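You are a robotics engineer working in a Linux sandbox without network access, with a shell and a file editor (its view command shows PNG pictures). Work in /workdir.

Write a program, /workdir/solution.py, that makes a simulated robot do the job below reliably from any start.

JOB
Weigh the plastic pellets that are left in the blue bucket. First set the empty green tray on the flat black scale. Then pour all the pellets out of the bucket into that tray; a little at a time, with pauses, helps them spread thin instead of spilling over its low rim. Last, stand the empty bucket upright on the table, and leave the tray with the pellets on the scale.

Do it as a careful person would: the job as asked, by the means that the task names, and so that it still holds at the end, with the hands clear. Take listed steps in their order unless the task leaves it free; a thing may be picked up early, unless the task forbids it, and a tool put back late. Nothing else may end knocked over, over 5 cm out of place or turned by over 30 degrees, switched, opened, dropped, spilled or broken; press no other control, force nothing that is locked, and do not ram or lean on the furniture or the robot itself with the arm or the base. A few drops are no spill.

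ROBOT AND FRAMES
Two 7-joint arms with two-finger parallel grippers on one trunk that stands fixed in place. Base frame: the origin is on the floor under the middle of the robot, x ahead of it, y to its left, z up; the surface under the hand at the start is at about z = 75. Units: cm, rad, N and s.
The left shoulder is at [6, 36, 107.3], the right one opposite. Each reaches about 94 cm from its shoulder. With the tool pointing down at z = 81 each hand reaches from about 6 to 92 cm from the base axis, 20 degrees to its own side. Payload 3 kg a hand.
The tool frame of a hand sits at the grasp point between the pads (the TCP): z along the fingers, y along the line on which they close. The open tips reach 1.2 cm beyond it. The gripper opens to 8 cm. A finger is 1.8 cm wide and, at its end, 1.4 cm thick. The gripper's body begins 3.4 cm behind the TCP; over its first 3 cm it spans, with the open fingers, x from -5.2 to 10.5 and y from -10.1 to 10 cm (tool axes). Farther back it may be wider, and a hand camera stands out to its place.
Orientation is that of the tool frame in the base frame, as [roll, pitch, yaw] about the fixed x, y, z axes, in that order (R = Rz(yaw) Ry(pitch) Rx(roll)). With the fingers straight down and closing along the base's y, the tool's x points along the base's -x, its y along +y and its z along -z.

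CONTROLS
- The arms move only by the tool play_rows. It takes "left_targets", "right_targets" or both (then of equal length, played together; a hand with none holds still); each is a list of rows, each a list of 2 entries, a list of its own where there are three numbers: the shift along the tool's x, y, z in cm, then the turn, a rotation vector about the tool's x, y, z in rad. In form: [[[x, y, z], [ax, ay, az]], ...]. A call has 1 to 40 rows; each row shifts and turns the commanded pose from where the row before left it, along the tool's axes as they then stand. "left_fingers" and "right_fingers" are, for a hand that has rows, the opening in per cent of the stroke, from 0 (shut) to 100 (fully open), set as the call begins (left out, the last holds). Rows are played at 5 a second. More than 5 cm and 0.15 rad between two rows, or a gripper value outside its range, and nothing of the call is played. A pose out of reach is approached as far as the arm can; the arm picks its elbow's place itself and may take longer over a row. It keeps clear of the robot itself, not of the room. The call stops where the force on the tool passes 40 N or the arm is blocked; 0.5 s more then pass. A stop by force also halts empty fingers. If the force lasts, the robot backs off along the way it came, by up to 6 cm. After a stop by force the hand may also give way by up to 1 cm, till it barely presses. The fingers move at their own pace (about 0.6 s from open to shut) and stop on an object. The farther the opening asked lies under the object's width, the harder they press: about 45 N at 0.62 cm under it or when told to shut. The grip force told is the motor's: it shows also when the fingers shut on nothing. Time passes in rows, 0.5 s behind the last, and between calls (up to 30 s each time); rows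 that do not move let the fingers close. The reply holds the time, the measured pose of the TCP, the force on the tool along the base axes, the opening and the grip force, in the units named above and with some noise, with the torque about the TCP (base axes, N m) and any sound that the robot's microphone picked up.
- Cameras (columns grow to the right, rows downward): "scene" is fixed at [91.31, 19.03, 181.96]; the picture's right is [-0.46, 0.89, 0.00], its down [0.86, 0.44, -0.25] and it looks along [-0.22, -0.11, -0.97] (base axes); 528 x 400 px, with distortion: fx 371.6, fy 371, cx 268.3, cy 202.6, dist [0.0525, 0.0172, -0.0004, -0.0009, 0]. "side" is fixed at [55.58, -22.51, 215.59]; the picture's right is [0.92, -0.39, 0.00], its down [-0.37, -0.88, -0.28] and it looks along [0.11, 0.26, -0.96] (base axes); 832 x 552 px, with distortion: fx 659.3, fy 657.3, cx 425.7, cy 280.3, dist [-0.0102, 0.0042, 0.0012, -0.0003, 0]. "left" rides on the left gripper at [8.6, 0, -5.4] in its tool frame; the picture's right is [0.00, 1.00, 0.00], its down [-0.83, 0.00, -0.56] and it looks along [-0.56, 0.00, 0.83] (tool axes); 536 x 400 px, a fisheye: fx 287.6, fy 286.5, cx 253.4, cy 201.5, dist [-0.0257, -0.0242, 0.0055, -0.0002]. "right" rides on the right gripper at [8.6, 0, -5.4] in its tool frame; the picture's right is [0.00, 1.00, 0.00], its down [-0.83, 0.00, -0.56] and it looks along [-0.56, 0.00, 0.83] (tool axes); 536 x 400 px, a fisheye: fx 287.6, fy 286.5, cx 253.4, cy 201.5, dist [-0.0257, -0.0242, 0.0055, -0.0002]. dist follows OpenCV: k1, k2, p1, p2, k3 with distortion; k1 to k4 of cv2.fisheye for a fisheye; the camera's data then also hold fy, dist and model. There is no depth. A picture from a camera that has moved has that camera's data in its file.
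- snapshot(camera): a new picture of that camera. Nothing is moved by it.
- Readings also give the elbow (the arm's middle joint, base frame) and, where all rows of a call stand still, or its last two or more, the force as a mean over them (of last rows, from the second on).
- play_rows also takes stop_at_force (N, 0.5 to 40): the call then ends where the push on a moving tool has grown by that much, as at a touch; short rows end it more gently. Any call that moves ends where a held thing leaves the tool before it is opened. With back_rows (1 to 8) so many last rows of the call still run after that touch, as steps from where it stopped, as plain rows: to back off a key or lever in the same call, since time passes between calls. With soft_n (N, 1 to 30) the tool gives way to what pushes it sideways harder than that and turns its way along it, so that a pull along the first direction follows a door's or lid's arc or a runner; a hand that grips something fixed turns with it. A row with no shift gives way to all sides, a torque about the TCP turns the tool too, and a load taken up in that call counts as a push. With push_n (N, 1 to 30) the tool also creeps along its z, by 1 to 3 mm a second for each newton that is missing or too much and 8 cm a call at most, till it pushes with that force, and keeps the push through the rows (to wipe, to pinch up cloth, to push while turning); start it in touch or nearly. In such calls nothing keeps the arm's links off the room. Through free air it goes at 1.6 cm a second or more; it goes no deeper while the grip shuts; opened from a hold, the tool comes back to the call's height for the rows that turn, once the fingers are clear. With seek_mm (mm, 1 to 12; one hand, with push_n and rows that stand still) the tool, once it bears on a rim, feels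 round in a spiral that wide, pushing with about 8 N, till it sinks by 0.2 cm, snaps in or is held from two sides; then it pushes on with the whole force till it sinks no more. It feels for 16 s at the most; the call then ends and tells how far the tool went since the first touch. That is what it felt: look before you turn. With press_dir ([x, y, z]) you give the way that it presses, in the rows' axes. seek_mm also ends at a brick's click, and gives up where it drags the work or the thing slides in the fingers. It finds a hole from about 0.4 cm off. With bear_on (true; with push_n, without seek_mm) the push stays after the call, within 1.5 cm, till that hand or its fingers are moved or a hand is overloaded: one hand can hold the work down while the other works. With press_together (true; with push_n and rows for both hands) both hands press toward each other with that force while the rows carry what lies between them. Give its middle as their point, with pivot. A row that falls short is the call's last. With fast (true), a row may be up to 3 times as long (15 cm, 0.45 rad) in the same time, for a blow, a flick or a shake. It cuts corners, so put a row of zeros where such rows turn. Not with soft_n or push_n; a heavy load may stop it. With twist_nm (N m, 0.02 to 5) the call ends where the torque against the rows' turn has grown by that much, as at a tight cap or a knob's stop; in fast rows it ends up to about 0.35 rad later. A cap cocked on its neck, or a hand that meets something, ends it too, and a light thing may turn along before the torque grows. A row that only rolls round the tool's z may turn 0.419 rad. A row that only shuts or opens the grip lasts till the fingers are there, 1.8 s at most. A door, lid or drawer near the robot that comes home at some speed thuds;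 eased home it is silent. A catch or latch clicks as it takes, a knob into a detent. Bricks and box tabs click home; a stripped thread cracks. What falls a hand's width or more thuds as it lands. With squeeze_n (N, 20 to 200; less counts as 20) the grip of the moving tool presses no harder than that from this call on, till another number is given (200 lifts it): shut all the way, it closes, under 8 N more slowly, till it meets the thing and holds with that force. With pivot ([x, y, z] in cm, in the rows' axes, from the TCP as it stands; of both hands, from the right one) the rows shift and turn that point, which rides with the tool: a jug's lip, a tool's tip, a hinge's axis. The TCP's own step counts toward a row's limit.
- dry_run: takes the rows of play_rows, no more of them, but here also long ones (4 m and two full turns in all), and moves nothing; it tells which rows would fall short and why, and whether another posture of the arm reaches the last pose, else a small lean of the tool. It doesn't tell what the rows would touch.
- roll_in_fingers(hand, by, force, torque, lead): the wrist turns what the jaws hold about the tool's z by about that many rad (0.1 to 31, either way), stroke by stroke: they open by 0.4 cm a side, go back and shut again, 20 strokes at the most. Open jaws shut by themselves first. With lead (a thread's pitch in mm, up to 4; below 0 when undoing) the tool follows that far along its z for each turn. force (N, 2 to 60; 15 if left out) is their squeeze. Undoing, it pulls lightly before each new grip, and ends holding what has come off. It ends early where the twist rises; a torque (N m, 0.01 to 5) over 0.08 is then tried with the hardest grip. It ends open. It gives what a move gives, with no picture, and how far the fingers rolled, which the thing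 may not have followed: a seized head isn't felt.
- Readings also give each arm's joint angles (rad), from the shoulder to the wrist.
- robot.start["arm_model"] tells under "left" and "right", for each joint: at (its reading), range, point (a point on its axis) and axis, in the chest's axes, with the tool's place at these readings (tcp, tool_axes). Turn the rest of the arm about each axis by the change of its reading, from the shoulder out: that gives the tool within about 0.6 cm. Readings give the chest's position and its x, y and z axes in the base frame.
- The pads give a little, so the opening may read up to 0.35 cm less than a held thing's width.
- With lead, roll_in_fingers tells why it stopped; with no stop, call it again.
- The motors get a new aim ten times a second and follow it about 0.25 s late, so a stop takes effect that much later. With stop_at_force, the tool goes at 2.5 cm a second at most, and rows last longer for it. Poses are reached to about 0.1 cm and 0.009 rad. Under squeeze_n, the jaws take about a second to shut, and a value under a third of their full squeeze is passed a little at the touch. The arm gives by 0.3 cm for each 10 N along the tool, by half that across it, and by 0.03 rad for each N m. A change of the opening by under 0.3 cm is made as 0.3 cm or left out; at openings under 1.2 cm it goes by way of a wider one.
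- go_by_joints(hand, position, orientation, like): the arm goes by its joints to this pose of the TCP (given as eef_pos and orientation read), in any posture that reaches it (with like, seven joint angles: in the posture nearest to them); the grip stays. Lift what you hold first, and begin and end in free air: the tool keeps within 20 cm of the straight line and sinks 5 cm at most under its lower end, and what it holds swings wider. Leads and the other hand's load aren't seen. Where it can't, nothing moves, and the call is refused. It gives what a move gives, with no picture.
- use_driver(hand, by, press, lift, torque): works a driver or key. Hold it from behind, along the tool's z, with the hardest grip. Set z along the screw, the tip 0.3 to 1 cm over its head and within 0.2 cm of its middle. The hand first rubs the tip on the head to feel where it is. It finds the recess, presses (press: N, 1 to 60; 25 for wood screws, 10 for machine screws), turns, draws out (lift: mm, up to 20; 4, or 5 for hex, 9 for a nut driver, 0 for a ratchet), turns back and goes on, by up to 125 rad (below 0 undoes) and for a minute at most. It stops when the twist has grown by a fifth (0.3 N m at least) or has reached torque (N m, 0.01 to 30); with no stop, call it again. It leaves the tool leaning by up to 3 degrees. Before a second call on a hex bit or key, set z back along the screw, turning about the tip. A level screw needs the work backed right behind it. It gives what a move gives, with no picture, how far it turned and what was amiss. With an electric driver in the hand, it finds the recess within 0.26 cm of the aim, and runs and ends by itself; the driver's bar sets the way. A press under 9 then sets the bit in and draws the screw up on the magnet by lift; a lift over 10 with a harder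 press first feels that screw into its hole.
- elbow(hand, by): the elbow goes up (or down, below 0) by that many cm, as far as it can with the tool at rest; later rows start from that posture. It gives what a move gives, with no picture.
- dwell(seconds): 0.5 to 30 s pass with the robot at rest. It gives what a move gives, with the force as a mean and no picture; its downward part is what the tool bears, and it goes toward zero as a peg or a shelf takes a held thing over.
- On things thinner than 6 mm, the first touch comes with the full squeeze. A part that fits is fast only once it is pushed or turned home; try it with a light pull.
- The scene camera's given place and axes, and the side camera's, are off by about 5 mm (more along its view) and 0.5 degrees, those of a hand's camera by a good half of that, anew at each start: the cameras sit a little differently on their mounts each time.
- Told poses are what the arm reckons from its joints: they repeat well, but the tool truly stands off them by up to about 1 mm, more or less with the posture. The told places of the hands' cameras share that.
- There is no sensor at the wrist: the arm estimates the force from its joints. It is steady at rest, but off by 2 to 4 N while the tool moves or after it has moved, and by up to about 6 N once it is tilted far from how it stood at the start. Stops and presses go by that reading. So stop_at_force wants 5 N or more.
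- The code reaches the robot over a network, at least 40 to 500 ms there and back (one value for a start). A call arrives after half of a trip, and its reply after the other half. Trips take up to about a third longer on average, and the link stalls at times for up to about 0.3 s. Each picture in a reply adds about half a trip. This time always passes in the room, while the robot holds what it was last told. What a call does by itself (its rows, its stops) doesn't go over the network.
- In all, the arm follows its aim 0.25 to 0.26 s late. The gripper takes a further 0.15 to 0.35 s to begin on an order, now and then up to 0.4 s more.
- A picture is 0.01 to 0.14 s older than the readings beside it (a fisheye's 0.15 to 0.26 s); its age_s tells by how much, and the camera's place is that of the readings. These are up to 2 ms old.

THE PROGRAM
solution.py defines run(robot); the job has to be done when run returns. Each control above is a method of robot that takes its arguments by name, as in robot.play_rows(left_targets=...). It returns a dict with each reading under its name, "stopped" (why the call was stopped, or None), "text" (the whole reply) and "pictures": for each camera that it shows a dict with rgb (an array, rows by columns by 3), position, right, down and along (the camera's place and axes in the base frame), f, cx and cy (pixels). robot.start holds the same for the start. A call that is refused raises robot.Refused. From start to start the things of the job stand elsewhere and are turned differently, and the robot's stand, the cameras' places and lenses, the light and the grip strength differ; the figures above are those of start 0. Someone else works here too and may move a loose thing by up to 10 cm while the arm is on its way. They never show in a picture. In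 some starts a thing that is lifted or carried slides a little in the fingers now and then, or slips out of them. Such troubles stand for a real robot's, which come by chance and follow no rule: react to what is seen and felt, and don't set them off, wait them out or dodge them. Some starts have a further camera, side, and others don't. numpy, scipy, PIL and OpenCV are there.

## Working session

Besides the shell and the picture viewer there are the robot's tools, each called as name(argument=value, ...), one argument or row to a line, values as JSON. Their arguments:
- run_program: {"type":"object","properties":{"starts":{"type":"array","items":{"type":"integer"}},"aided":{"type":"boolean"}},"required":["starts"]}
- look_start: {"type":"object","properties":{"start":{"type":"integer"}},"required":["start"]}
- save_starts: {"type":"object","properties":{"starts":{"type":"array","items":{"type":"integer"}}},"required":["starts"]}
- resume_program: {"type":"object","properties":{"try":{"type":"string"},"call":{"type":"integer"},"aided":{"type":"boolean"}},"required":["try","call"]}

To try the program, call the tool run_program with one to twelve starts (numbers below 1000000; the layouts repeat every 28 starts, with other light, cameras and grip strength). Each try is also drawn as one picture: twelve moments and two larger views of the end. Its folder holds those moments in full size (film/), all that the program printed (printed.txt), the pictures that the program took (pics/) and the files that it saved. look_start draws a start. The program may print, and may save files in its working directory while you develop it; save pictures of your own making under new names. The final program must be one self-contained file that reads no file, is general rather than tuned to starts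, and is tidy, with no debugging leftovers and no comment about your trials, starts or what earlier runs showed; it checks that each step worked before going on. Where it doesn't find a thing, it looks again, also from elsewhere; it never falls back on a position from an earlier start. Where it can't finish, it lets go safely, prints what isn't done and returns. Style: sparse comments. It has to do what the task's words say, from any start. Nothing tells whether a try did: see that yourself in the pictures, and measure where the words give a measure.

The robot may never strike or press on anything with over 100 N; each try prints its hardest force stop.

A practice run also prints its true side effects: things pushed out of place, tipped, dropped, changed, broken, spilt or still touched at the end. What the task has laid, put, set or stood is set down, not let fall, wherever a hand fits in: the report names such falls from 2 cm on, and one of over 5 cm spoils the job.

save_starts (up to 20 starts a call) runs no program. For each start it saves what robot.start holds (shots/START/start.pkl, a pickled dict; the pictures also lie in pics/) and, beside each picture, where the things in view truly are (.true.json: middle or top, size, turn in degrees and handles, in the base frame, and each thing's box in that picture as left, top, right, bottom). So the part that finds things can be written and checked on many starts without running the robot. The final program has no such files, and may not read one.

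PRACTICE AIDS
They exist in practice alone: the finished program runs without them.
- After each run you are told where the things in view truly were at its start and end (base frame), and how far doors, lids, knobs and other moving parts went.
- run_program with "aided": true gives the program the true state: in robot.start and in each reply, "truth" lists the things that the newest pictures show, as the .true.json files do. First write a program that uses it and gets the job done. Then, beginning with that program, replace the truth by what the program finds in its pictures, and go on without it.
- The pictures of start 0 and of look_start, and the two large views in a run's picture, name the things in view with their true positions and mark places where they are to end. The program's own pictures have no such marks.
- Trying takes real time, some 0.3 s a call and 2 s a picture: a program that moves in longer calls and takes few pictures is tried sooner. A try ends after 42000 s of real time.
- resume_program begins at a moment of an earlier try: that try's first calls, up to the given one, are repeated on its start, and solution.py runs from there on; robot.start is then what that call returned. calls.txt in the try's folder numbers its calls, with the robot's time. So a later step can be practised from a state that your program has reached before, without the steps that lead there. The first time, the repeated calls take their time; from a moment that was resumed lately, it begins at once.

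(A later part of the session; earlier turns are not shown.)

```bash
cd /workdir && head -c 29000 src/e_job.py
```

```text
# ---------------------------------------------------------------- plans

TRAY_ON_SCALE = shift(-1.8, 0, SCALE_HEIGHT)  # leaves the display and the tare button free
TRAY_TOP = TABLE + SCALE_HEIGHT + TRAY_HEIGHT
WALL_LEAN = turn(x=7 * DEG) @ DOWN
POUR_GRIP = turn(z=-20 * DEG) @ shift(-1.25, -12.8, 23.2) @ WALL_LEAN  # the outer finger keeps the bail from swinging
LIP = np.array([0, 14.3, BUCKET_HEIGHT])
LEVEL_TILT, FLOW_TILTS, LAST_TILT = 86 * DEG, np.arange(100, 118.1, 1.5) * DEG, 137 * DEG
LIFT = 3.0
OPEN = 75
EMPTY, WALL = 0.08, 0.66  # between these widths the fingers hold a plain wall
CAMERA = shift(8.7, 0, -5.4) @ turn(y=-0.596) @ turn(z=np.pi / 2)


def plan_tray(rig, tray, scale, bucket):
    """The way to a wall of the tray, the grip on it, and where the tray is to stand."""
    here = rig.aim["right"]
    for offsets, leans, quarters in (((0,), (0,), (0, 2)), ((0, -2.5, 2.5), (0, -8, 11, 20), range(4))):
        plans, paths, costs = [], [], []
        for wall, offset, flip, lean in itertools.product(range(4), offsets, (0, 1), leans):
            grip = (turn(z=wall * np.pi / 2) @ shift(offset, -(6.85, 8.8)[wall % 2], 2.0 + 0.03 * abs(lean))
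                    @ turn(z=flip * np.pi) @ DOWN @ turn(y=lean * DEG))
            over = shift(z=9) @ tray @ grip
            ways = [swing(here, over, long_way) for long_way in (False, True)]
            for quarter in quarters:
                goal = scale @ TRAY_ON_SCALE @ turn(z=quarter * np.pi / 2)
                rest = [tray @ grip, *swing(tray @ grip, goal @ grip, count=8), shift(z=9) @ goal @ grip]
                for long_way, way in enumerate(ways):
                    plans.append((way, grip, goal))
                    paths.append(way + rest)
                    costs.append(0.02 * (apart(here, over)[1] + apart(tray, goal)[1] + wall % 2 + long_way)
                                 + 0.004 * abs(offset) + 0.002 * abs(lean) + 0.15 * (quarter % 2))
        margin = rig.rate("right", paths, bucket)[0]
        best = np.argmax(np.minimum(margin, 0.45) - costs - (margin < 0))
        if margin[best] > 0.3:
            break
    if margin[best] < -0.04:
        raise Trouble("the tray can't be brought onto the scale")
    return plans[best]


def pouring_pose(tray, yaw, tilt, gap=1.5):
    """The bucket tilted with its lip over the tray, short of the middle by what the pellets fly."""
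    ahead = np.interp(tilt / DEG, [86, 100, 120, 135], [3, -4, -4, -1.5])
    return shift(*tray[:2, 3], TRAY_TOP + gap) @ turn(z=yaw) @ shift(y=ahead) @ turn(x=-tilt) @ shift(*-LIP)


def carrying_poses(stand, tray, yaw, pull):
    """The bucket's way from its stand to lying level over the tray, bent toward the robot by pull."""
    end = pouring_pose(tray, yaw, LEVEL_TILT)
    poses = []
    for share in np.linspace(0, 1, 13):
        lip = (1 - share) * apply(stand, LIP) + share * apply(end, LIP) + pull * np.sin(np.pi * share) * np.array([-0.9, 0.4, 0])
        pose = shift(*lip) @ turn(z=yaw_of(stand) * (1 - share) + yaw * share) @ turn(x=-LEVEL_TILT * share) @ shift(*-LIP)
        poses.append(shift(z=TRAY_TOP + 6 - 2 * share - apply(pose, BUCKET.corners)[:, 2].min()) @ pose)
    return poses


def stands_near(bucket, scale):
    """Places for the bucket: where it is, and farther onto the table where the scale leaves room."""
    x, y = bucket[:2, 3]
    places = [(x, y)] + [(x + step, y + side) for step in (4, 9, 14) for side in (0, 5 * np.sign(35 - y)) if x + step < 66]
    return [shift(*place, TABLE) for i, place in enumerate(places)
            if i == 0 or scale_gap(scale, [*place, TABLE]) > FOOT_RADIUS + 6]


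def plan_pour(rig, bucket, tray, scale):
    """The way to the bucket, its next stand, the heading and bend of the pour, and the room it takes."""
    here, over = rig.aim["left"], bucket @ POUR_GRIP @ shift(z=-9.5)
    ways = [swing(here, over, long_way) for long_way in (False, True)]
    plans, paths, buckets, costs = [], [], [], []
    for stand, yaw, pull in itertools.product(stands_near(bucket, scale), np.arange(-22.5, 61, 7.5) * DEG, (0, 8, 16)):
        poses = [bucket, *swing(bucket, shift(z=LIFT) @ stand), *carrying_poses(stand, tray, yaw, pull)]
        poses += [pouring_pose(tray, yaw, tilt) for tilt in (*FLOW_TILTS[::4], 128 * DEG, LAST_TILT)]
        sags = [6 * DEG * np.clip(np.arccos(np.clip(pose[2, 2], -1, 1)) / LAST_TILT, 0, 1) ** 2 for pose in poses]
        held = [pose @ POUR_GRIP @ turn(x=sag) for pose, sag in zip(poses, sags)]
        for way, long_way in itertools.product(ways, (False, True)[:1 + (abs(yaw_of(bucket)) > 2)]):
            first = swing(bucket, shift(z=LIFT) @ stand, long_way)
            plans.append((way, stand, long_way, yaw, pull))
            paths.append(way + held[:1] + [pose @ POUR_GRIP for pose in first] + held[11:])
            buckets.append([bucket] * 11 + first + poses[11:])
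            costs.append(0.01 * apart(bucket, stand)[0] + 0.003 * pull + 0.1 * abs(yaw))
    margin, centres, radii = rig.rate("left", paths, buckets, Arm.LINKS)
    late = rig.arms["left"].follow(rig.joints("left"), paths)[0][:, 21:]
    late = rig.arms["left"].slack(late.reshape(-1, 7)).reshape(len(paths), -1).min(1)
    best = np.argmax(np.minimum(margin, 0.25) + np.minimum(late, 0.6) - costs - 9 * (margin < 0.03))
    if margin[best] < 0.03:
        return None
    return plans[best], (np.array(buckets[best]), centres[best], radii)


def plan_turn(rig, bucket, scale):
    """The way to some place on the rim, the grip there, and a stand from which the bucket can be poured."""
    here = rig.aim["left"]
    grips = [POUR_GRIP] + [turn(z=angle * DEG) @ shift(0, -12.8, 23.2) @ WALL_LEAN for angle in (120, 140, 220, 240)]
    plans, paths, buckets, costs = [], [], [], []
    for (rank, grip), flip, long_way in itertools.product(enumerate(grips), (0, 1), (False, True)):
        grip = grip @ turn(z=flip * np.pi)
        way = swing(here, bucket @ grip @ shift(z=-9.5), long_way)
        for stand, share in itertools.product(stands_near(bucket, scale), (0, 0.3, 0.6)):
            stand = stand @ turn(z=share * yaw_of(bucket))
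            poses = [bucket, *swing(bucket, stand)]
            plans.append((way, grip, stand))
            paths.append(way + [pose @ grip for pose in poses] + [stand @ grip @ shift(z=-9.5)])
            buckets.append([bucket] * 10 + poses + [stand])
            costs.append(0.1 * (rank > 0) + 0.1 * abs(yaw_of(stand)) + 0.004 * abs(stand[0, 3] - 58))
    margin = rig.rate("left", paths, buckets, Arm.LINKS)[0]
    best = np.argmax(np.minimum(margin, 0.3) - costs - (margin < 0))
    if margin[best] < 0 or near(bucket, plans[best][2], 3, 0.3):
        raise Trouble("the bucket can't be brought over the tray")
    return plans[best]


def watching_poses(tray, yaw, room):
    """Poses from which the right hand sees the pour from the side, clear of the room that it takes."""
    buckets, centres, radii = room
    body = np.array([(0, 0, -2), (0, 7, -6), (0, -7, -6), (7, 0, -6), (0, 0, -14), (0, 0, -24), (9, 0, -21)])
    target = pouring_pose(tray, yaw, FLOW_TILTS[0]) @ [0, 0, 20, 1]
    rated = []
    for distance, side, z in itertools.product((30, 36, 42, 48), (0, 15, 30, 45, 60), (92, 97, 104, 112, 120)):
        camera = (shift(*target[:2], z) @ turn(z=yaw + side * DEG) @ shift(x=-distance) @ turn(z=-side * DEG / 3)
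                  @ turn(y=np.pi / 2 + np.arctan2(z - 90, distance)) @ turn(z=np.pi / 2))
        pose = camera @ inv(CAMERA)
        points = apply(pose, body)
        gap = min(bucket_gap(buckets, points, 6).min(), (norm(centres[..., None, :] - points, axis=-1) - radii[:, None]).min() - 9)
        if gap > 3 and points[:, 0].min() > 12:
            rated.append((abs(distance - 42) + 0.2 * side + abs(97 - z) / 3 - 2 * min(gap, 7), pose))
    return [pose for _, pose in sorted(rated, key=lambda item: item[0])] + [shift(35, -48, 112) @ turn(z=0.8) @ DOWN]


# ---------------------------------------------------------------- the job

class Job:
    def __init__(self, robot):
        self.rig = Rig(robot)
        self.poses = {}
        self.grip = self.first_grip = None
        self.poured = False
        self.fallen = set()
        self.done = dict.fromkeys(["tray on the scale", "all pellets in the tray", "bucket upright on the table"], False)

    def update(self, shape, views):
        """Follows a thing from where it was, or else finds it anew; tells whether it was seen."""
        known = self.poses.get(shape)
        pose, seen = (None, 0) if known is None else locate(shape, views, known, any_yaw=False)
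        if seen < 0.5 or not near(pose, known, 2.5, 0.2):
            guess = search(shape, views, known)
            pose, seen = (None, 0) if guess is None else locate(shape, views, guess)
            if seen < 0.6:
                return False
        if shape is TRAY:
            z = TABLE + SCALE_HEIGHT * (scale_gap(self.poses[SCALE], pose[:3, 3]) == 0)
            if abs(z - pose[2, 3]) > 0.1:
                pose = locate(TRAY, views, at_height(pose, z), any_yaw=False)[0]
        self.poses[shape] = display_ahead(pose, views) if shape is SCALE else pose
        return True

    def survey(self):
        """Finds all three things, moving the hands to other viewpoints where one is hidden."""
        rig, missing = self.rig, [SCALE, TRAY, BUCKET]
        for count, place in enumerate((None, (45, 42), (62, 18), (40, 18), (66, 40))):
            if place:
                for hand, side in (("right", -1), ("left", 1)):
                    rig.travel(hand, [shift(place[0], side * place[1], 120) @ DOWN], fingers=100)
            if count == 3:
                self.poses.pop(missing[0], None)
            views = rig.look("left", "right", *rig.fixed)
            if missing[0] is SCALE and SCALE in self.poses and not scale_gone(self.poses[SCALE], views):
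                missing.pop(0)
            while missing and self.update(missing[0], views):
                missing.pop(0)
            if not missing:
                return
        raise Trouble(f"the {missing[0].name} was not found")

    def view_from_above(self, shape):
        x, y = self.poses[shape][:2, 3]
        if shape is BUCKET:
            hand = "left"
            places = [(12, 0, 127.5, 0), (12, 0, 124, 0.1), (18, 0, 123, 0.25), (24, 0, 122, 0.35)]
        else:
            hand, side = "right", np.interp(y, [-25, 0], [0, 6])
            places = [(12, side, 106, 0), (12, side + 6, 108, 0), (20, side, 106, 0.2), (26, side + 6, 106, 0.35), (12, side, 120, 0)]
        goals = [shift(x - back, y - side, z) @ DOWN @ turn(y=-lean) @ shift(*-CAMERA[:3, 3]) for back, side, z, lean in places]
        if not any(near(self.rig.aim[hand], goal, 2.5, 0.05) for goal in goals):
            self.rig.travel(hand, goals, self.poses[BUCKET], fingers=100)
        return self.rig.look(hand)

    def inspect(self, shape):
        """Measures a thing with a hand's camera from close above."""
        for _ in range(3):
            before, views = self.poses[shape], self.view_from_above(shape)
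            if not self.update(shape, views):
                self.survey()
            elif near(before, self.poses[shape], 4, np.inf):
                if shape is BUCKET:
                    self.poses[shape] = locate(shape, views, self.poses[shape])[0]
                return self.poses[shape]
        raise Trouble(f"the {shape.name} could not be measured")

    def confirm(self, hand, shape):
        """The pose of a thing that the hand hovers over, if it has stayed in place."""
        known = self.poses[shape]
        borders = borders_of(shape, known, self.rig.look(hand))
        if borders:
            pose, _, met = fit(shape, known, borders, (1, 1, 0, 0, 0, 0.02 if shape is BUCKET else 0.1), widths=(15, 5, 1.5))
            if coverage(shape, pose, borders, met) > 0.3 and near(pose, known, 2, 0.15):
                return pose
        raise Trouble(f"the {shape.name} is no longer where it was")

    def still_there(self, hand, shape):
        known = self.poses[shape]
        own, *others = self.rig.look(hand, "left" if hand == "right" else "right", "scene")
        pose, seen = locate(shape, others, known, any_yaw=False)
        return mismatch(shape, known, own) < 0.015 and (seen < 0.6 or near(pose, known, 2.5, np.inf))

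    def take(self, hand, shape, way, grip):
        """Grips a thing by its wall, looking again on the way down."""
        rig, back = self.rig, inv(self.poses[shape] @ grip) @ way[-1]
        if not rig.move(hand, way, fingers=OPEN):
            raise Trouble(f"the hand did not get to the {shape.name}")
        pose = self.poses[shape] = self.confirm(hand, shape)
        goal = pose @ grip
        if not rig.move(hand, [between(goal @ back, goal, 0.3), goal @ shift(z=-0.4)], step=1, stop_at_force=7):
            raise Trouble(f"the fingers met something at the {shape.name}")
        if not self.still_there(hand, shape):
            raise Trouble(f"the {shape.name} is no longer where it was")
        for depth in (0, 0.15, 0.3):  # the bucket's bail stops a finger that is not deep enough
            rig.move(hand, [goal @ shift(z=depth)], step=0.1)
            if rig.fingers(hand, 0) < WALL:
                break
            rig.fingers(hand, OPEN)
        if not EMPTY < rig.width(hand) < WALL:
            raise Trouble(f"the fingers did not get the {shape.name}'s wall")
        self.grip = self.first_grip = grip

    def held(self, hand):
        return self.rig.pose(hand) @ inv(self.grip)

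    def carry(self, hand, shape, poses, **pace):
        """Takes a held thing through the poses, then measures its grip; tells whether both went well."""
        arrived = self.rig.move(hand, [pose @ self.grip for pose in poses], **pace)
        return self.see_grip(hand, shape) and arrived

    def see_grip(self, hand, shape):
        """Measures how the held thing sits in the fingers now; tells whether it was seen."""
        pose = self.held(hand)
        if shape is TRAY:
            views, slack = self.rig.look("right", "scene", "left"), [0.25, 0.1, 0.4, 0.1, 0.04, 0.01]
        else:
            views, slack = self.rig.look("right", "scene"), [0.1, 0.05, 0.25, 0.06, 0.04, 0.005]
            if pose[2, 2] > 0.7 and self.rig.width(hand) < WALL:  # it hangs with its wall flat between the pads
                pose = pose @ self.grip @ turn(x=rotvec(self.first_grip, self.grip)[0]) @ inv(self.grip)
                slack[3] = 0
        if self.rig.width(hand) < EMPTY:
            self.poses[shape] = shift(*pose[:2, 3], TABLE) @ turn(z=yaw_of(pose))
            self.fallen.add(shape)
            raise Trouble(f"the {shape.name} slipped out of the fingers")
        borders = borders_of(shape, pose, views)
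        if not borders:
            return False
        pose, _, met = min((fit(shape, pose, borders, slack, self.grip[:3, 3], widths) for widths in ((10, 3, 1.2), (1.2,))),
                           key=lambda result: result[1])
        if coverage(shape, pose, borders, met) < 0.3:
            return False
        self.grip = inv(pose) @ self.rig.pose(hand)
        return True

    def set_down(self, hand, shape, goal, beyond, opening):
        """Lowers a held thing till it bears on what is under it, and lets it go."""
        rig = self.rig
        rig.move(hand, [shift(z=z) @ goal @ self.grip for z in (0.8, -beyond)], step=0.3, spin=0.02, stop_at_force=8)
        self.poses[shape] = goal
        self.fallen.discard(shape)
        rig.fingers(hand, opening)
        rig.move(hand, [shift(z=9.5) @ rig.aim[hand]], step=2.5)

    def place_tray(self):
        rig = self.rig
        x, y = self.poses[BUCKET][:2, 3]
        rig.travel("left", [shift(min(x, self.poses[SCALE][0, 3], 70) - 4, max(y - 7, self.poses[SCALE][1, 3] + 24), 121) @ DOWN],
                   self.poses[BUCKET], fingers=100)
        if scale_gap(self.poses[SCALE], self.poses[TRAY][:3, 3]) > 5:
            self.inspect(SCALE)
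        way, grip, goal = plan_tray(rig, self.inspect(TRAY), self.poses[SCALE], self.poses[BUCKET])
        self.take("right", TRAY, way, grip)
        stand, z = self.poses[TRAY], goal[2, 3] + 1.8
        try:
            for place in (stand, goal):
                if not self.carry("right", TRAY, swing(at_height(stand, z), at_height(place, z)), step=2, spin=0.1):
                    raise Trouble("the tray did not come along")
                if scale_gone(self.poses[SCALE], rig.look("left", "right", "scene")):
                    raise Trouble("the scale has been moved")
            stand = goal
        finally:
            if rig.width("right") > EMPTY:
                self.carry("right", TRAY, swing(self.held("right"), at_height(stand, z - 0.6)), step=2, spin=0.1)
                self.set_down("right", TRAY, stand, 0.3, 30)

    def tray_in_place(self):
        if TRAY in self.fallen or scale_gap(self.poses[SCALE], self.poses[TRAY][:3, 3]) > 0:
            return False
        tray = self.inspect(TRAY)
        if scale_gone(self.poses[SCALE], self.rig.look("right")):
            raise Trouble("the scale has been moved")
        tray = inv(self.poses[SCALE] @ TRAY_ON_SCALE) @ tray
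        return norm(tray[:3, 3]) < 1.6 and abs(wrap(4 * yaw_of(tray))) < 4 * 10 * DEG

    def move_bucket(self, poses, **pace):
        if not self.carry("left", BUCKET, poses, **pace):
            raise Trouble("the bucket did not come along")
        if self.held("left")[2, 2] > 0.4 and (self.rig.width("left") > WALL or self.grip[2, 3] > BUCKET_HEIGHT - 1):
            raise Trouble("the bucket has slid down to its rim")

    def lift_bucket(self, stand, long_way=False):
        lifted = shift(z=LIFT) @ self.poses[BUCKET]
        self.move_bucket([lifted], step=0.7)
        self.move_bucket(swing(lifted, shift(z=LIFT) @ stand, long_way), step=1.5, spin=0.08)

    def stand_bucket(self):
        """Stands the held bucket under where it hangs."""
        if self.rig.width("left") > EMPTY:
            pose = self.held("left")
            self.set_down("left", BUCKET, shift(*pose[:2, 3], TABLE) @ turn(z=yaw_of(pose)), 1.8, 90)

    def turn_bucket(self):
        self.rig.travel("right", [shift(45, -25, 108) @ turn(z=angle) @ DOWN for angle in (1.2, 0.6, 0)], self.poses[BUCKET])
        way, grip, stand = plan_turn(self.rig, self.poses[BUCKET], self.poses[SCALE])
        self.take("left", BUCKET, way, grip)
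        try:
            self.lift_bucket(stand)
        finally:
            self.stand_bucket()

    def pour(self):
        rig = self.rig
        for _ in range(3):
            plan = plan_pour(rig, self.inspect(BUCKET), self.poses[TRAY], self.poses[SCALE])
            if plan:
                break
            self.turn_bucket()
        else:
            raise Trouble("the side opposite the spout is out of reach")
        (way, stand, long_way, yaw, pull), room = plan
        tray = self.poses[TRAY]
        over = carrying_poses(stand, tray, yaw, pull)
        rig.travel("right", watching_poses(tray, yaw, room), self.poses[BUCKET], fingers=100)
        self.take("left", BUCKET, way, POUR_GRIP)
        try:
            self.lift_bucket(stand, long_way)
        except Trouble:
            self.stand_bucket()
            raise
        try:
            for part in (over[:2], over[2:5], over[5:9], over[9:]):
                self.watch_tray(tray)
                self.move_bucket(part, step=1.8, spin=0.05)
            self.tip_out(tray, yaw)
        finally:
            if rig.width("left") > EMPTY:
                self.bring_back(stand, over, tray, yaw)

    def watch_tray(self, tray):
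        if self.update(TRAY, self.rig.look("right", "scene")) and not near(self.poses[TRAY], tray, 2, np.inf):
            raise Trouble("the tray has been moved")
        self.poses[TRAY] = tray

    def tilt_bucket(self, tray, yaw, tilt, gap, **pace):
        """Tilts the bucket over the tray, less far than asked where the arm has no room."""
        poses = [pouring_pose(tray, yaw, tilt - less * DEG, gap) for less in (0, 3, 6, 9, 12)]
        margin = self.rig.rate("left", [[pose @ self.grip] * 2 for pose in poses])[0]
        self.move_bucket([poses[np.argmax(np.minimum(margin, 0))]], **pace)

    def tip_out(self, tray, yaw):
        """Pours a little at a time, with pauses, and shakes the last pellets off the ledge in the spout."""
        for tilt, gap in ((93 * DEG, 3), (98 * DEG, 2)):
            self.watch_tray(tray)
            self.tilt_bucket(tray, yaw, tilt, gap, step=0.8, spin=0.02)
        for tilt in FLOW_TILTS[::4 if self.poured else 1]:
            self.tilt_bucket(tray, yaw, tilt, 1.5, step=0.4, spin=0.008)
        for tilt in (127 * DEG, LAST_TILT):
            self.tilt_bucket(tray, yaw, tilt, 2, step=1, spin=0.025)
        for reach in (1.1, 1.6, 2.1):
            self.tilt_bucket(tray, yaw, LAST_TILT, 2, step=1, spin=0.025)
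            stroke = apply(turn(z=yaw), [0, reach, 0])
            if not self.rig.play("left", [shift(*side * stroke) @ self.rig.aim["left"] for side in (1, -1) * 4 + (0, 0)]):
                raise Trouble("the bucket was stopped over the tray")
            self.see_grip("left", BUCKET)
        self.poured = True

    def bring_back(self, stand, over, tray, yaw):
        """Takes the bucket back the way it came, in stages, as it settles anew in the fingers."""
        tilt = np.arccos(np.clip(self.held("left")[2, 2], -1, 1))
        poses = [pouring_pose(tray, yaw, less, 3) for less in np.arange(tilt - 4 * DEG, LEVEL_TILT, -8 * DEG)]
        poses += [pose for pose in over[::-1] if pose[2, 2] >= np.cos(tilt) - 1e-6]
        for part in np.array_split(poses, 1 + len(poses) // 5):
            if not self.carry("left", BUCKET, part, step=2.2, spin=0.07):
                self.carry("left", BUCKET, [shift(z=4) @ self.held("left"), shift(z=4) @ part[-1]], step=1.5, spin=0.05)
        self.carry("left", BUCKET, [over[0], shift(z=LIFT) @ stand], step=1.5, spin=0.05)
        self.stand_bucket()

    def bucket_empty(self):
        """Looks into the bucket once it has been poured from."""
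        return self.poured and not pellets_in_bucket(self.inspect(BUCKET), *self.rig.look("left"))

    def let_go(self):
        """Opens both hands and lifts them clear."""
        rig = self.rig
        for hand, opening, clear in (("right", 50, TRAY_TOP + 8), ("left", 100, TABLE + BUCKET_HEIGHT + 7)):
            if rig.width(hand) < 3.5:
                rig.fingers(hand, opening)
            if rig.aim[hand][2, 3] < clear - 1:
                rig.move(hand, [at_height(rig.aim[hand], clear)], step=2)

    def attempt(self):
        tray, pellets, bucket = self.done
        self.survey()
        self.done[tray] = self.tray_in_place()
        if not self.done[tray]:
            self.place_tray()
            if not self.tray_in_place():
                raise Trouble("the tray does not stand well on the scale")
        self.done[tray] = True
        for _ in range(3):
            if self.bucket_empty() and BUCKET not in self.fallen:
                break
            self.pour()
        empty = self.bucket_empty()
        self.done[bucket] = True
        if not self.tray_in_place():
            raise Trouble("the tray no longer stands well on the scale")
        self.done[pellets] = empty and pellets_in_tray(self.poses[TRAY], self.rig.look("right")) > 0.05


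def run(robot):
    job = Job(robot)
    for _ in range(10):
        try:
            job.attempt()
            break
        except (Trouble, robot.Refused) as trouble:
            print("Starting over:", trouble)
            job.let_go()
    undone = [step for step, done in job.done.items() if not done]
    print("Not done: " + "; ".join(undone) if undone else "Done.")
```

```bash
cd /workdir && tail -c +29001 src/e_job.py; cat build.sh; cat ed.py
```

```text
#!/bin/bash
cd /workdir; cat src/a_head.py src/b_see.py src/c_arm.py src/d_rig.py src/e_job.py > sol.py
if [ "$1" = final ]; then cp sol.py solution.py; else cat sol.py dev/wrap.py > solution.py; fi
python3 -c "import ast;ast.parse(open('solution.py').read())"
A,B,C,D,J='src/a_head.py','src/b_see.py','src/c_arm.py','src/d_rig.py','src/e_job.py'
def sub(f,a,b):
    s=open(f).read(); assert s.count(a)==1,(f,a,s.count(a)); open(f,'w').write(s.replace(a,b))
def cut(f,a,b,new):
    s=open(f).read(); i=s.index(a); j=s.index(b,i) if b else len(s); open(f,'w').write(s[:i]+new+s[j:])
```

```bash
cd /workdir && cat dev/wrap.py; echo ------; cat dev/inj1.py; echo -----; cat runs/018_start58/notes.txt | cut -c1-200 | head -80; cat runs/018_start58/printed.txt
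```

```text
# ---- development wrapper
import pickle as _pickle
import time as _time
_run = run
_T = {}
_NAMES = {"tray": ("finished parts tray", 0, 2.0), "scale": ("pellet scale", -90, 0.9), "bucket": ("bucket", 0, 13.22)}
_print = print


def _note(*a):
    with open("notes.txt", "a") as f:
        _print(*a, file=f)


def print(*a):
    _print(*a)
    _note("##", *a)


class _Proxy:
    def __init__(self, robot):
        self._r, self.start, self.Refused, self.n, self.t = robot, robot.start, robot.Refused, 0, 0
        self._see(robot.start)
        self.start = dict(robot.start, pictures={k: v for k, v in robot.start["pictures"].items() if k != "side"})

    def _see(self, rep):
        for t in rep.get("truth") or []:
            _T[t["name"]] = t

    def __getattr__(self, name):
        def call(**kw):
            rep = getattr(self._r, name)(**kw)
            self.n += 1
            self.t = rep.get("time", self.t)
            self._see(rep)
            with open("log.txt", "a") as f:
                h = "left" if "left_targets" in kw else "right" if "right_targets" in kw else None
                _print(self.n, name, {k: (len(v) if k.endswith("targets") else v) for k, v in kw.items()}, self.t,
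                       *([rep[h + k] for k in ("_eef_pos", "_wrist_force", "_torque", "_gripper_width", "_grip_force", "_joint angles")] if h else []), file=f)
            if name not in ("snapshot", "dry_run"):
                for l in rep["text"].split("\n"):
                    if not l.startswith(("time", "left_", "right_", "chest", "left joints allow", "right joints allow", "stops so far")):
                        (_note if "as was asked" in l else print)(f"  !![{self.n}] {l[:110]}")
            return rep
        return call


def _cmp(shape, pose):
    name, dy, h = _NAMES[shape.name]
    c = apply(pose, [0, 0, h])
    s = f"{shape.name} {np.round(c, 1)} yaw {yaw_of(pose) / DEG:.0f} tilt {np.arccos(np.clip(pose[2, 2], -1, 1)) / DEG:.1f}"
    if name in _T:
        t = _T[name]
        k = 2 if shape is TRAY else 1
        s += f" ERR {np.round(c - t['centre'], 1)} {wrap(k * (yaw_of(pose) - (t['yaw'] + dy) * DEG)) / k / DEG:.0f} tilt {t['tilt']}"
    return s


def run(robot):
    P = _Proxy(robot)
    G = globals()

    def hook(owner, name, show):
        old = owner[name] if isinstance(owner, dict) else getattr(owner, name)

        def new(*a, **k):
            t0 = _time.process_time()
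            before = (a[0].grip, dict(a[0].poses)) if owner is Job else None
            try:
                r = old(*a, **k)
            finally:
                if name in ("see_grip", "confirm", "still_there", "bucket_empty", "tray_in_place"):
                    j = a[0]
                    with open("rec.pkl", "ab") as f:
                        _pickle.dump(dict(n=P.n, name=name, args=[getattr(x, "name", x) for x in a[1:]], grip=before[0], truth=dict(_T),
                                          poses={s.name: p for s, p in before[1].items()}, after={s.name: p for s, p in j.poses.items()},
                                          hands={h: j.rig.pose(h) for h in j.rig.arms}, width={h: j.rig.width(h) for h in j.rig.arms},
                                          views={c: v.raw for c, v in j.rig.views.items()}), f)
            dt = _time.process_time() - t0
            s = show(r, *a, **k)
            if s:
                _note(f"[{P.n} {P.t:.0f}s] {name}: {s}" + (f" cpu {dt:.0f}" if dt > 2.5 else ""))
            return r
        owner.__setitem__(name, new) if isinstance(owner, dict) else setattr(owner, name, new)

    def raw(r, v, p):
        v.raw = dict(p, rgb=cv2.imencode(".png", np.asarray(p["rgb"], np.uint8))[1])

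    def bail(j, hand, sh):
        t = _T.get("bucket handle")
        return f" bail {np.round(apply(inv(j.rig.pose(hand)), t['centre']), 1)}" if t and sh is BUCKET else ""

    cov = [0]
    hook(View, "__init__", raw)
    hook(G, "coverage", lambda r, *a: cov.__setitem__(0, round(r, 2)))
    hook(Job, "update", lambda r, j, sh, *a, **k: (_cmp(sh, j.poses[sh]) if r else sh.name + " unseen") + f" cov {cov[0]}")
    hook(Job, "confirm", lambda r, j, hand, sh, *a: _cmp(sh, r) + f" cov {cov[0]}")
    hook(Job, "take", lambda r, j, hand, sh, *a: _cmp(sh, j.poses[sh]) + f" w {j.rig.width(hand)} g {j.rig.reading[hand + '_grip_force']}" + bail(j, hand, sh))
    hook(Job, "see_grip", lambda r, j, hand, sh, *a: _cmp(sh, j.held(hand)) + f" cov {cov[0]} w {j.rig.width(hand)} grip {np.round(j.grip[:3, 3], 1)}" + (f" {np.round(rotvec(POUR_GRIP, j.grip) / DEG)}" if sh is BUCKET else "") + bail(j, hand, sh))
    hook(Job, "still_there", lambda r, *a: "")
    hook(G, "mismatch", lambda r, *a: f"{r:.3f}")
    hook(Job, "set_down", lambda r, j, hand, sh, *a: "")
    hook(Job, "bucket_empty", lambda r, *a: "")
    hook(Job, "tray_in_place", lambda r, *a: "")
    hook(G, "plan_tray", lambda r, *a: f"{np.round(r[1][:3, 3], 1)} {np.round(r[1][:3, 0], 2)} goal yaw {yaw_of(r[2]) / DEG:.0f}")
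    hook(G, "plan_pour", lambda r, *a: str(r and (np.round(r[0][1][:2, 3], 1), r[0][2], round(r[0][3] / DEG), r[0][4])))
    hook(G, "plan_turn", lambda r, *a: f"{np.round(r[1][:3, 3], 1)} to {np.round(r[2][:2, 3], 1)} {yaw_of(r[2]) / DEG:.0f}")
    hook(G, "pellets_in_bucket", lambda r, *a: str(r))
    hook(G, "pellets_in_tray", lambda r, *a: f"{r:.2f}")
    _run(P)
------

_carry = Job.carry
_n = [0]
def _c(self, hand, shape, poses, **pace):
    if shape is TRAY and apart(poses[0], poses[-1])[0] > 10 and not _n[0]:
        _n[0] = 1
        left = (7, 11, 15)[int(abs(self.rig.robot.start["right_eef_pos"][0]) * 100) % 3]
        p = between(poses[0], poses[-1], 1 - left / apart(poses[0], poses[-1])[0])
        self.rig.move(hand, [p @ self.grip], **pace)
        self.rig.fingers(hand, 30); self.rig.move(hand, [shift(z=3) @ self.rig.aim[hand]]); self.rig.fingers(hand, 0)
        self.rig.look("scene"); print("dropped", left, _T["finished parts tray"]["tilt"])
    return _carry(self, hand, shape, poses, **pace)
Job.carry = _c
-----
[0 0s] update: scale [66.3  3.1 75.9] yaw -17 tilt 0.0 ERR [0.6 0.1 0. ] 0 tilt 0 cov 1.0
[0 0s] update: tray [ 73.1 -28.   77. ] yaw -0 tilt 0.0 ERR [ 0.1 -0.   0. ] -0 tilt 0 cov 1.0
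[0 0s] update: bucket [74.9 29.9 88.2] yaw 2 tilt 0.0 ERR [-0.1 -0.1  0. ] 2 tilt 0 cov 0.92
[4 7s] update: scale [66.2  3.3 75.9] yaw -17 tilt 0.0 ERR [0.5 0.3 0. ] 0 tilt 0 cov 1.0
[7 12s] update: tray [ 73.7 -27.8  77. ] yaw -0 tilt 0.0 ERR [0.7 0.2 0. ] -0 tilt 0 cov 1.0
[7 12s] plan_tray: [ 0.  -6.8  2. ] [-1.  0. -0.] goal yaw -17
[10 16s] confirm: tray [ 73.3 -28.   77. ] yaw -0 tilt 0.0 ERR [0.3 0.  0. ] -0 tilt 0 cov 0.96
[15 22s] mismatch: 0.000
[18 29s] take: tray [ 73.3 -28.   77. ] yaw -0 tilt 0.0 ERR [ 0.3 -0.1  0. ] -0 tilt 0 w 0.3 g 42.2
[23 32s] see_grip: tray [ 72.9 -27.9  79.5] yaw 1 tilt 1.4 ERR [-0.1  0.  -1.1] 1 tilt 0 cov 0.79 w 0.3 grip [ 0.2 -7.   3.2]
## dropped 7 0
## Starting over: the tray slipped out of the fingers
[43 61s] update: scale [68.2  4.5 75.9] yaw 172 tilt 0.0 ERR [ 0.5 -0.   0. ] 180 tilt 0 cov 0.5
[43 61s] update: tray [68.3  6.1 78.8] yaw -42 tilt 0.0 ERR [ 0.3 -0.2  0. ] -1 tilt 0 cov 0.96
[43 61s] update: bucket [75.2 29.8 88.2] yaw 0 tilt 0.0 ERR [ 0.2 -0.2  0. ] 0 tilt 0 cov 0.79
[47 68s] update: tray [68.4  6.3 78.8] yaw -42 tilt 0.0 ERR [ 0.4 -0.   0. ] -1 tilt 0 cov 1.0
[47 68s] plan_tray: [ 0.  -6.8  2. ] [ 1. -0. -0.] goal yaw -8
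[50 75s] confirm: tray [67.5  6.  78.8] yaw -42 tilt 0.0 ERR [-0.5 -0.3  0. ] -1 tilt 0 cov 0.96
[55 82s] mismatch: 0.000
[58 88s] take: tray [67.5  6.  78.8] yaw -42 tilt 0.0 ERR [-0.2  0.1  0. ] 0 tilt 0 w 0.3 g 42.2
[63 91s] see_grip: tray [67.4  5.7 80.1] yaw -43 tilt 7.5 ERR [-0.2 -0.1 -0.5] -1 tilt 0 cov 0.83 w 0.3 grip [ 0.1 -6.6  2.8]
[68 97s] see_grip: tray [69.8  4.2 80.6] yaw -8 tilt 0.8 ERR [-0.5 -0.3 -0.6] 0 tilt 7 cov 0.71 w 0.3 grip [ 0.2 -6.5  3. ]
[73 101s] see_grip: tray [69.9  4.1 80. ] yaw -8 tilt 0.2 ERR [-0.6 -0.4 -0.7] 1 tilt 8 cov 0.71 w 0.3 grip [ 0.2 -6.4  3.1]
##   !![75] heard: click
[80 118s] update: tray [70.9  4.9 78.8] yaw -9 tilt 0.0 ERR [ 0.5  0.1 -0.2] -0 tilt 1 cov 1.0
[83 122s] update: bucket [74.8 29.9 88.2] yaw 1 tilt 0.0 ERR [-0.2 -0.1  0. ] 1 tilt 0 cov 1.0
[83 122s] plan_pour: (array([74.8, 29.9]), False, 0, 0)
[87 129s] confirm: bucket [75.  29.9 88.2] yaw 0 tilt 0.0 ERR [-0.  -0.1  0. ] 0 tilt 0 cov 0.54
[92 136s] mismatch: 0.000
[95 142s] take: bucket [75.  29.9 88.2] yaw 0 tilt 0.0 ERR [ 0.1  0.  -0.1] 0 tilt 0 w 0.41 g 42.1 bail [-5.7  0.6 -1.6]
[99 146s] see_grip: bucket [74.8 29.9 91.2] yaw 0 tilt 1.8 ERR [-0. -0.  0.] -1 tilt 0 cov 0.96 w 0.41 grip [ -5.6 -11.6  23. ] [-1. -2. -0.] bail [-5.6  0.6 -1.6]
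[103 150s] see_grip: bucket [74.4 30.  91. ] yaw -0 tilt 3.0 ERR [-0.6  0.1 -0.2] -0 tilt 1 cov 0.75 w 0.41 grip [ -5.6 -11.6  23.1] [-1. -4. -1.] bail [-5.7  0.6 -1.7]
[103 150s] update: tray [70.6  5.  78.8] yaw -8 tilt 0.0 ERR [ 0.2  0.2 -0.2] 1 tilt 1 cov 1.0
[107 155s] see_grip: bucket [ 75.5  25.6 101.6] yaw 1 tilt 8.1 ERR [0.4 0.3 0.3] -0 tilt 9 cov 0.83 w 0.41 grip [ -5.6 -11.6  23.2] [ 1.  0. -0.] bail [-5.7  0.5 -1.6]
[107 155s] update: tray [70.5  4.9 78.8] yaw -9 tilt 0.0 ERR [ 0.1  0.1 -0.2] 0 tilt 1 cov 1.0
[111 160s] see_grip: bucket [ 73.4  12.9 102.6] yaw -1 tilt 29.8 ERR [ 0.2 -0.1  0.2] -1 tilt 30 cov 0.83 w 0.41 grip [ -5.6 -11.5  23. ] [-0. -0. -1.] bail [-5.7  0.5 -1.6]
[111 160s] update: tray [70.5  4.8 78.8] yaw -9 tilt 0.0 ERR [ 0.1  0.  -0.2] 0 tilt 1 cov 1.0
[115 166s] see_grip: bucket [ 72.3   1.4 101.1] yaw -1 tilt 55.9 ERR [0.3 0.2 0.2] -1 tilt 57 cov 0.88 w 0.41 grip [ -5.7 -11.5  23.1] [ 1. -1. -1.] bail [-5.6  0.5 -1.7]
[115 166s] update: tray [70.7  4.9 78.8] yaw -8 tilt 0.0 ERR [ 0.3  0.1 -0.2] 1 tilt 1 cov 0.96
[119 172s] see_grip: bucket [71.  -6.1 98.6] yaw -0 tilt 83.7 ERR [ 0.4  0.3 -0.1] -0 tilt 86 cov 0.88 w 0.41 grip [ -5.7 -11.5  23.3] [ 3. -2. -1.] bail [-5.7  0.6 -1.6]
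[119 172s] update: tray [70.2  5.1 78.8] yaw -5 tilt 0.0 ERR [-0.2  0.3 -0.2] 4 tilt 1 cov 0.96
[123 178s] see_grip: bucket [71.  -8.1 98.9] yaw 0 tilt 94.1 ERR [0.4 0.1 0. ] -1 tilt 95 cov 0.75 w 0.41 grip [ -5.8 -11.5  23.2] [ 1. -1. -1.] bail [-5.6  0.5 -1.6]
[123 178s] update: tray [70.8  5.2 78.8] yaw -7 tilt 0.0 ERR [ 0.4  0.4 -0.2] 2 tilt 1 cov 0.83
[127 182s] see_grip: bucket [70.9 -9.1 98.4] yaw -0 tilt 96.1 ERR [ 0.4  0.2 -0.3] -1 tilt 99 cov 0.92 w 0.41 grip [ -5.9 -11.5  23.5] [ 3. -2. -1.] bail [-5.7  0.6 -1.7]
[131 187s] see_grip: bucket [70.9 -9.7 98.8] yaw -0 tilt 100.4 ERR [ 0.4  0.  -0.1] -1 tilt 103 cov 0.96 w 0.41 grip [ -5.9 -11.5  23.5] [ 2. -2. -1.] bail [-5.7  0.5 -1.6]
[135 191s] see_grip: bucket [70.9 -9.1 98.7] yaw -0 tilt 100.7 ERR [ 0.6  0.1 -0.2] -1 tilt 103 cov 0.96 w 0.41 grip [ -6.  -11.4  23.5] [ 3. -2. -2.] bail [-5.8  0.5 -1.6]
[139 196s] see_grip: bucket [70.9 -8.7 99.2] yaw -0 tilt 103.5 ERR [0.5 0.1 0.1] -1 tilt 105 cov 0.92 w 0.41 grip [ -6.  -11.4  23.4] [ 2. -2. -2.] bail [-5.8  0.5 -1.6]
[143 200s] see_grip: bucket [70.9 -8.2 99.4] yaw 0 tilt 104.5 ERR [0.6 0.1 0.1] -1 tilt 106 cov 0.96 w 0.41 grip [ -6.  -11.4  23.3] [ 2. -2. -2.] bail [-5.7  0.6 -1.6]
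[147 204s] see_grip: bucket [71.  -7.8 99.7] yaw 0 tilt 106.1 ERR [0.7 0.2 0.2] -1 tilt 108 cov 0.92 w 0.41 grip [ -6.  -11.4  23.3] [ 2. -2. -2.] bail [-5.7  0.6 -1.7]
[151 208s] see_grip: bucket [71.  -7.3 99.8] yaw 0 tilt 107.5 ERR [0.7 0.2 0.2] -1 tilt 109 cov 0.92 w 0.41 grip [ -6.  -11.4  23.2] [ 1. -2. -2.] bail [-5.7  0.6 -1.8]
[155 213s] see_grip: bucket [ 70.9  -6.9 100. ] yaw -0 tilt 109.1 ERR [0.7 0.2 0.2] -0 tilt 110 cov 0.92 w 0.41 grip [ -6.  -11.4  23.2] [ 1. -2. -2.] bail [-5.7  0.6 -1.8]
[159 217s] see_grip: bucket [ 70.9  -6.4 100.2] yaw -0 tilt 110.4 ERR [0.7 0.2 0.2] -0 tilt 112 cov 0.92 w 0.41 grip [ -6.  -11.4  23.2] [ 1. -2. -2.] bail [-5.7  0.6 -1.7]
[163 221s] see_grip: bucket [ 70.9  -6.  100.4] yaw -0 tilt 112.0 ERR [0.8 0.2 0.2] -0 tilt 113 cov 0.92 w 0.41 grip [ -6.  -11.4  23.1] [ 1. -2. -2.] bail [-5.7  0.6 -1.7]
[167 225s] see_grip: bucket [ 71.   -5.4 100.6] yaw 0 tilt 113.9 ERR [0.9 0.3 0.3] 0 tilt 114 cov 0.96 w 0.41 grip [ -6.1 -11.4  23. ] [ 1. -1. -2.] bail [-5.7  0.5 -1.7]
[171 230s] see_grip: bucket [ 70.9  -5.  100.7] yaw 0 tilt 114.9 ERR [0.8 0.4 0.2] 0 tilt 115 cov 0.96 w 0.41 grip [ -6.1 -11.4  23. ] [ 1. -1. -2.] bail [-5.7  0.6 -1.8]
[175 234s] see_grip: bucket [ 71.   -4.5 100.8] yaw 0 tilt 116.5 ERR [0.9 0.4 0.1] 0 tilt 117 cov 0.96 w 0.41 grip [ -6.1 -11.4  23. ] [ 1. -1. -2.] bail [-5.7  0.6 -1.7]
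[179 238s] see_grip: bucket [ 70.9  -4.1 100.9] yaw 0 tilt 117.7 ERR [0.9 0.4 0.2] 0 tilt 118 cov 0.96 w 0.41 grip [ -6.1 -11.4  23. ] [ 1. -1. -2.] bail [-5.7  0.6 -1.7]
[183 243s] see_grip: bucket [ 70.8  -0.  102. ] yaw -0 tilt 126.7 ERR [0.8 0.3 0.2] 1 tilt 127 cov 0.96 w 0.41 grip [ -6.1 -11.4  23.1] [ 1. -1. -2.] bail [-5.7  0.6 -1.7]
[187 248s] see_grip: bucket [ 70.8   4.8 102.1] yaw -0 tilt 137.4 ERR [0.7 0.3 0.2] 1 tilt 137 cov 0.96 w 0.41 grip [ -6.  -11.4  23.1] [ 1. -1. -2.] bail [-5.7  0.6 -1.7]
[191 252s] see_grip: bucket [ 70.9   4.8 102. ] yaw -0 tilt 136.8 ERR [0.8 0.3 0.2] 1 tilt 137 cov 0.96 w 0.41 grip [ -6.  -11.4  23.1] [ 1. -1. -2.] bail [-5.7  0.6 -1.7]
[195 257s] see_grip: bucket [ 70.8   4.8 102. ] yaw -0 tilt 136.9 ERR [0.7 0.4 0.2] 1 tilt 137 cov 0.96 w 0.41 grip [ -6.  -11.4  23. ] [ 1. -1. -1.] bail [-5.6  0.6 -1.7]
[199 261s] see_grip: bucket [ 70.8   4.8 102. ] yaw -0 tilt 136.9 ERR [0.7 0.4 0.2] 1 tilt 137 cov 0.96 w 0.41 grip [ -6.  -11.4  23. ] [ 1. -1. -1.] bail [-5.6  0.6 -1.7]
[203 266s] see_grip: bucket [ 70.8   4.7 101.9] yaw -0 tilt 136.7 ERR [0.7 0.3 0.2] 1 tilt 137 cov 0.96 w 0.41 grip [ -6.  -11.4  23.1] [ 1. -1. -1.] bail [-5.7  0.5 -1.8]
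[207 270s] see_grip: bucket [ 70.8   4.7 101.9] yaw -0 tilt 136.7 ERR [0.7 0.3 0.2] 1 tilt 137 cov 0.96 w 0.41 grip [ -6.  -11.4  23.1] [ 1. -1. -1.] bail [-5.7  0.5 -1.8]
[211 275s] see_grip: bucket [ 70.9   4.8 102.1] yaw -0 tilt 137.0 ERR [0.7 0.3 0.3] 1 tilt 137 cov 0.96 w 0.41 grip [ -6.  -11.4  23.1] [ 1. -1. -1.] bail [-5.7  0.6 -1.7]
[215 281s] see_grip: bucket [70.7 -9.3 99.9] yaw -1 tilt 99.2 ERR [0.6 0.1 0. ] -1 tilt 101 cov 0.92 w 0.41 grip [ -6.  -11.4  23.3] [ 2. -3. -2.] bail [-5.7  0.6 -1.7]
[219 286s] see_grip: bucket [ 72.1  -1.2 100.3] yaw 1 tilt 65.6 ERR [0.8 0.1 0.3] -1 tilt 66 cov 0.88 w 0.41 grip [ -6.1 -11.3  23.2] [ 1. -1. -1.] bail [-5.8  0.6 -1.6]
[223 292s] see_grip: bucket [ 73.4  12.9 102.6] yaw -0 tilt 29.8 ERR [ 0.7 -0.3  0.3] -1 tilt 30 cov 0.83 w 0.41 grip [ -6.  -11.3  23. ] [-0. -1. -1.] bail [-5.7  0.5 -1.5]
[227 297s] see_grip: bucket [ 74.8  29.8 100. ] yaw 0 tilt 0.4 ERR [ 0.7 -0.3  0.2] -1 tilt 1 cov 0.75 w 0.41 grip [ -6.  -11.3  23. ] [-0. -1. -1.] bail [-5.8  0.5 -1.5]
[231 302s] see_grip: bucket [74.3 29.9 90.9] yaw 0 tilt 2.7 ERR [ 0.2 -0.2 -0. ] -1 tilt 0 cov 0.92 w 0.41 grip [ -6.  -11.3  23. ] [-1. -4. -1.] bail [-5.7  0.5 -1.5]
  !![232] stopped in row 14 (left hand): the force on the tool changed by as much as was asked; the commanded pose now l
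[238 316s] update: bucket [73.4 30.1 88.2] yaw 2 tilt 0.0 ERR [-0.2 -0.1  0. ] 2 tilt 0 cov 0.96
[238 316s] pellets_in_bucket: 0
[238 316s] update: bucket [73.4 30.1 88.2] yaw 2 tilt 0.0 ERR [-0.2 -0.1  0. ] 2 tilt 0 cov 0.96
[238 316s] pellets_in_bucket: 0
[241 321s] update: tray [70.9  4.9 78.8] yaw -9 tilt 0.0 ERR [ 0.5  0.1 -0.2] -0 tilt 1 cov 1.0
[241 321s] pellets_in_tray: 0.62
## Done.
dropped 7 0
Starting over: the tray slipped out of the fingers
  !![75] heard: click
Done.
```

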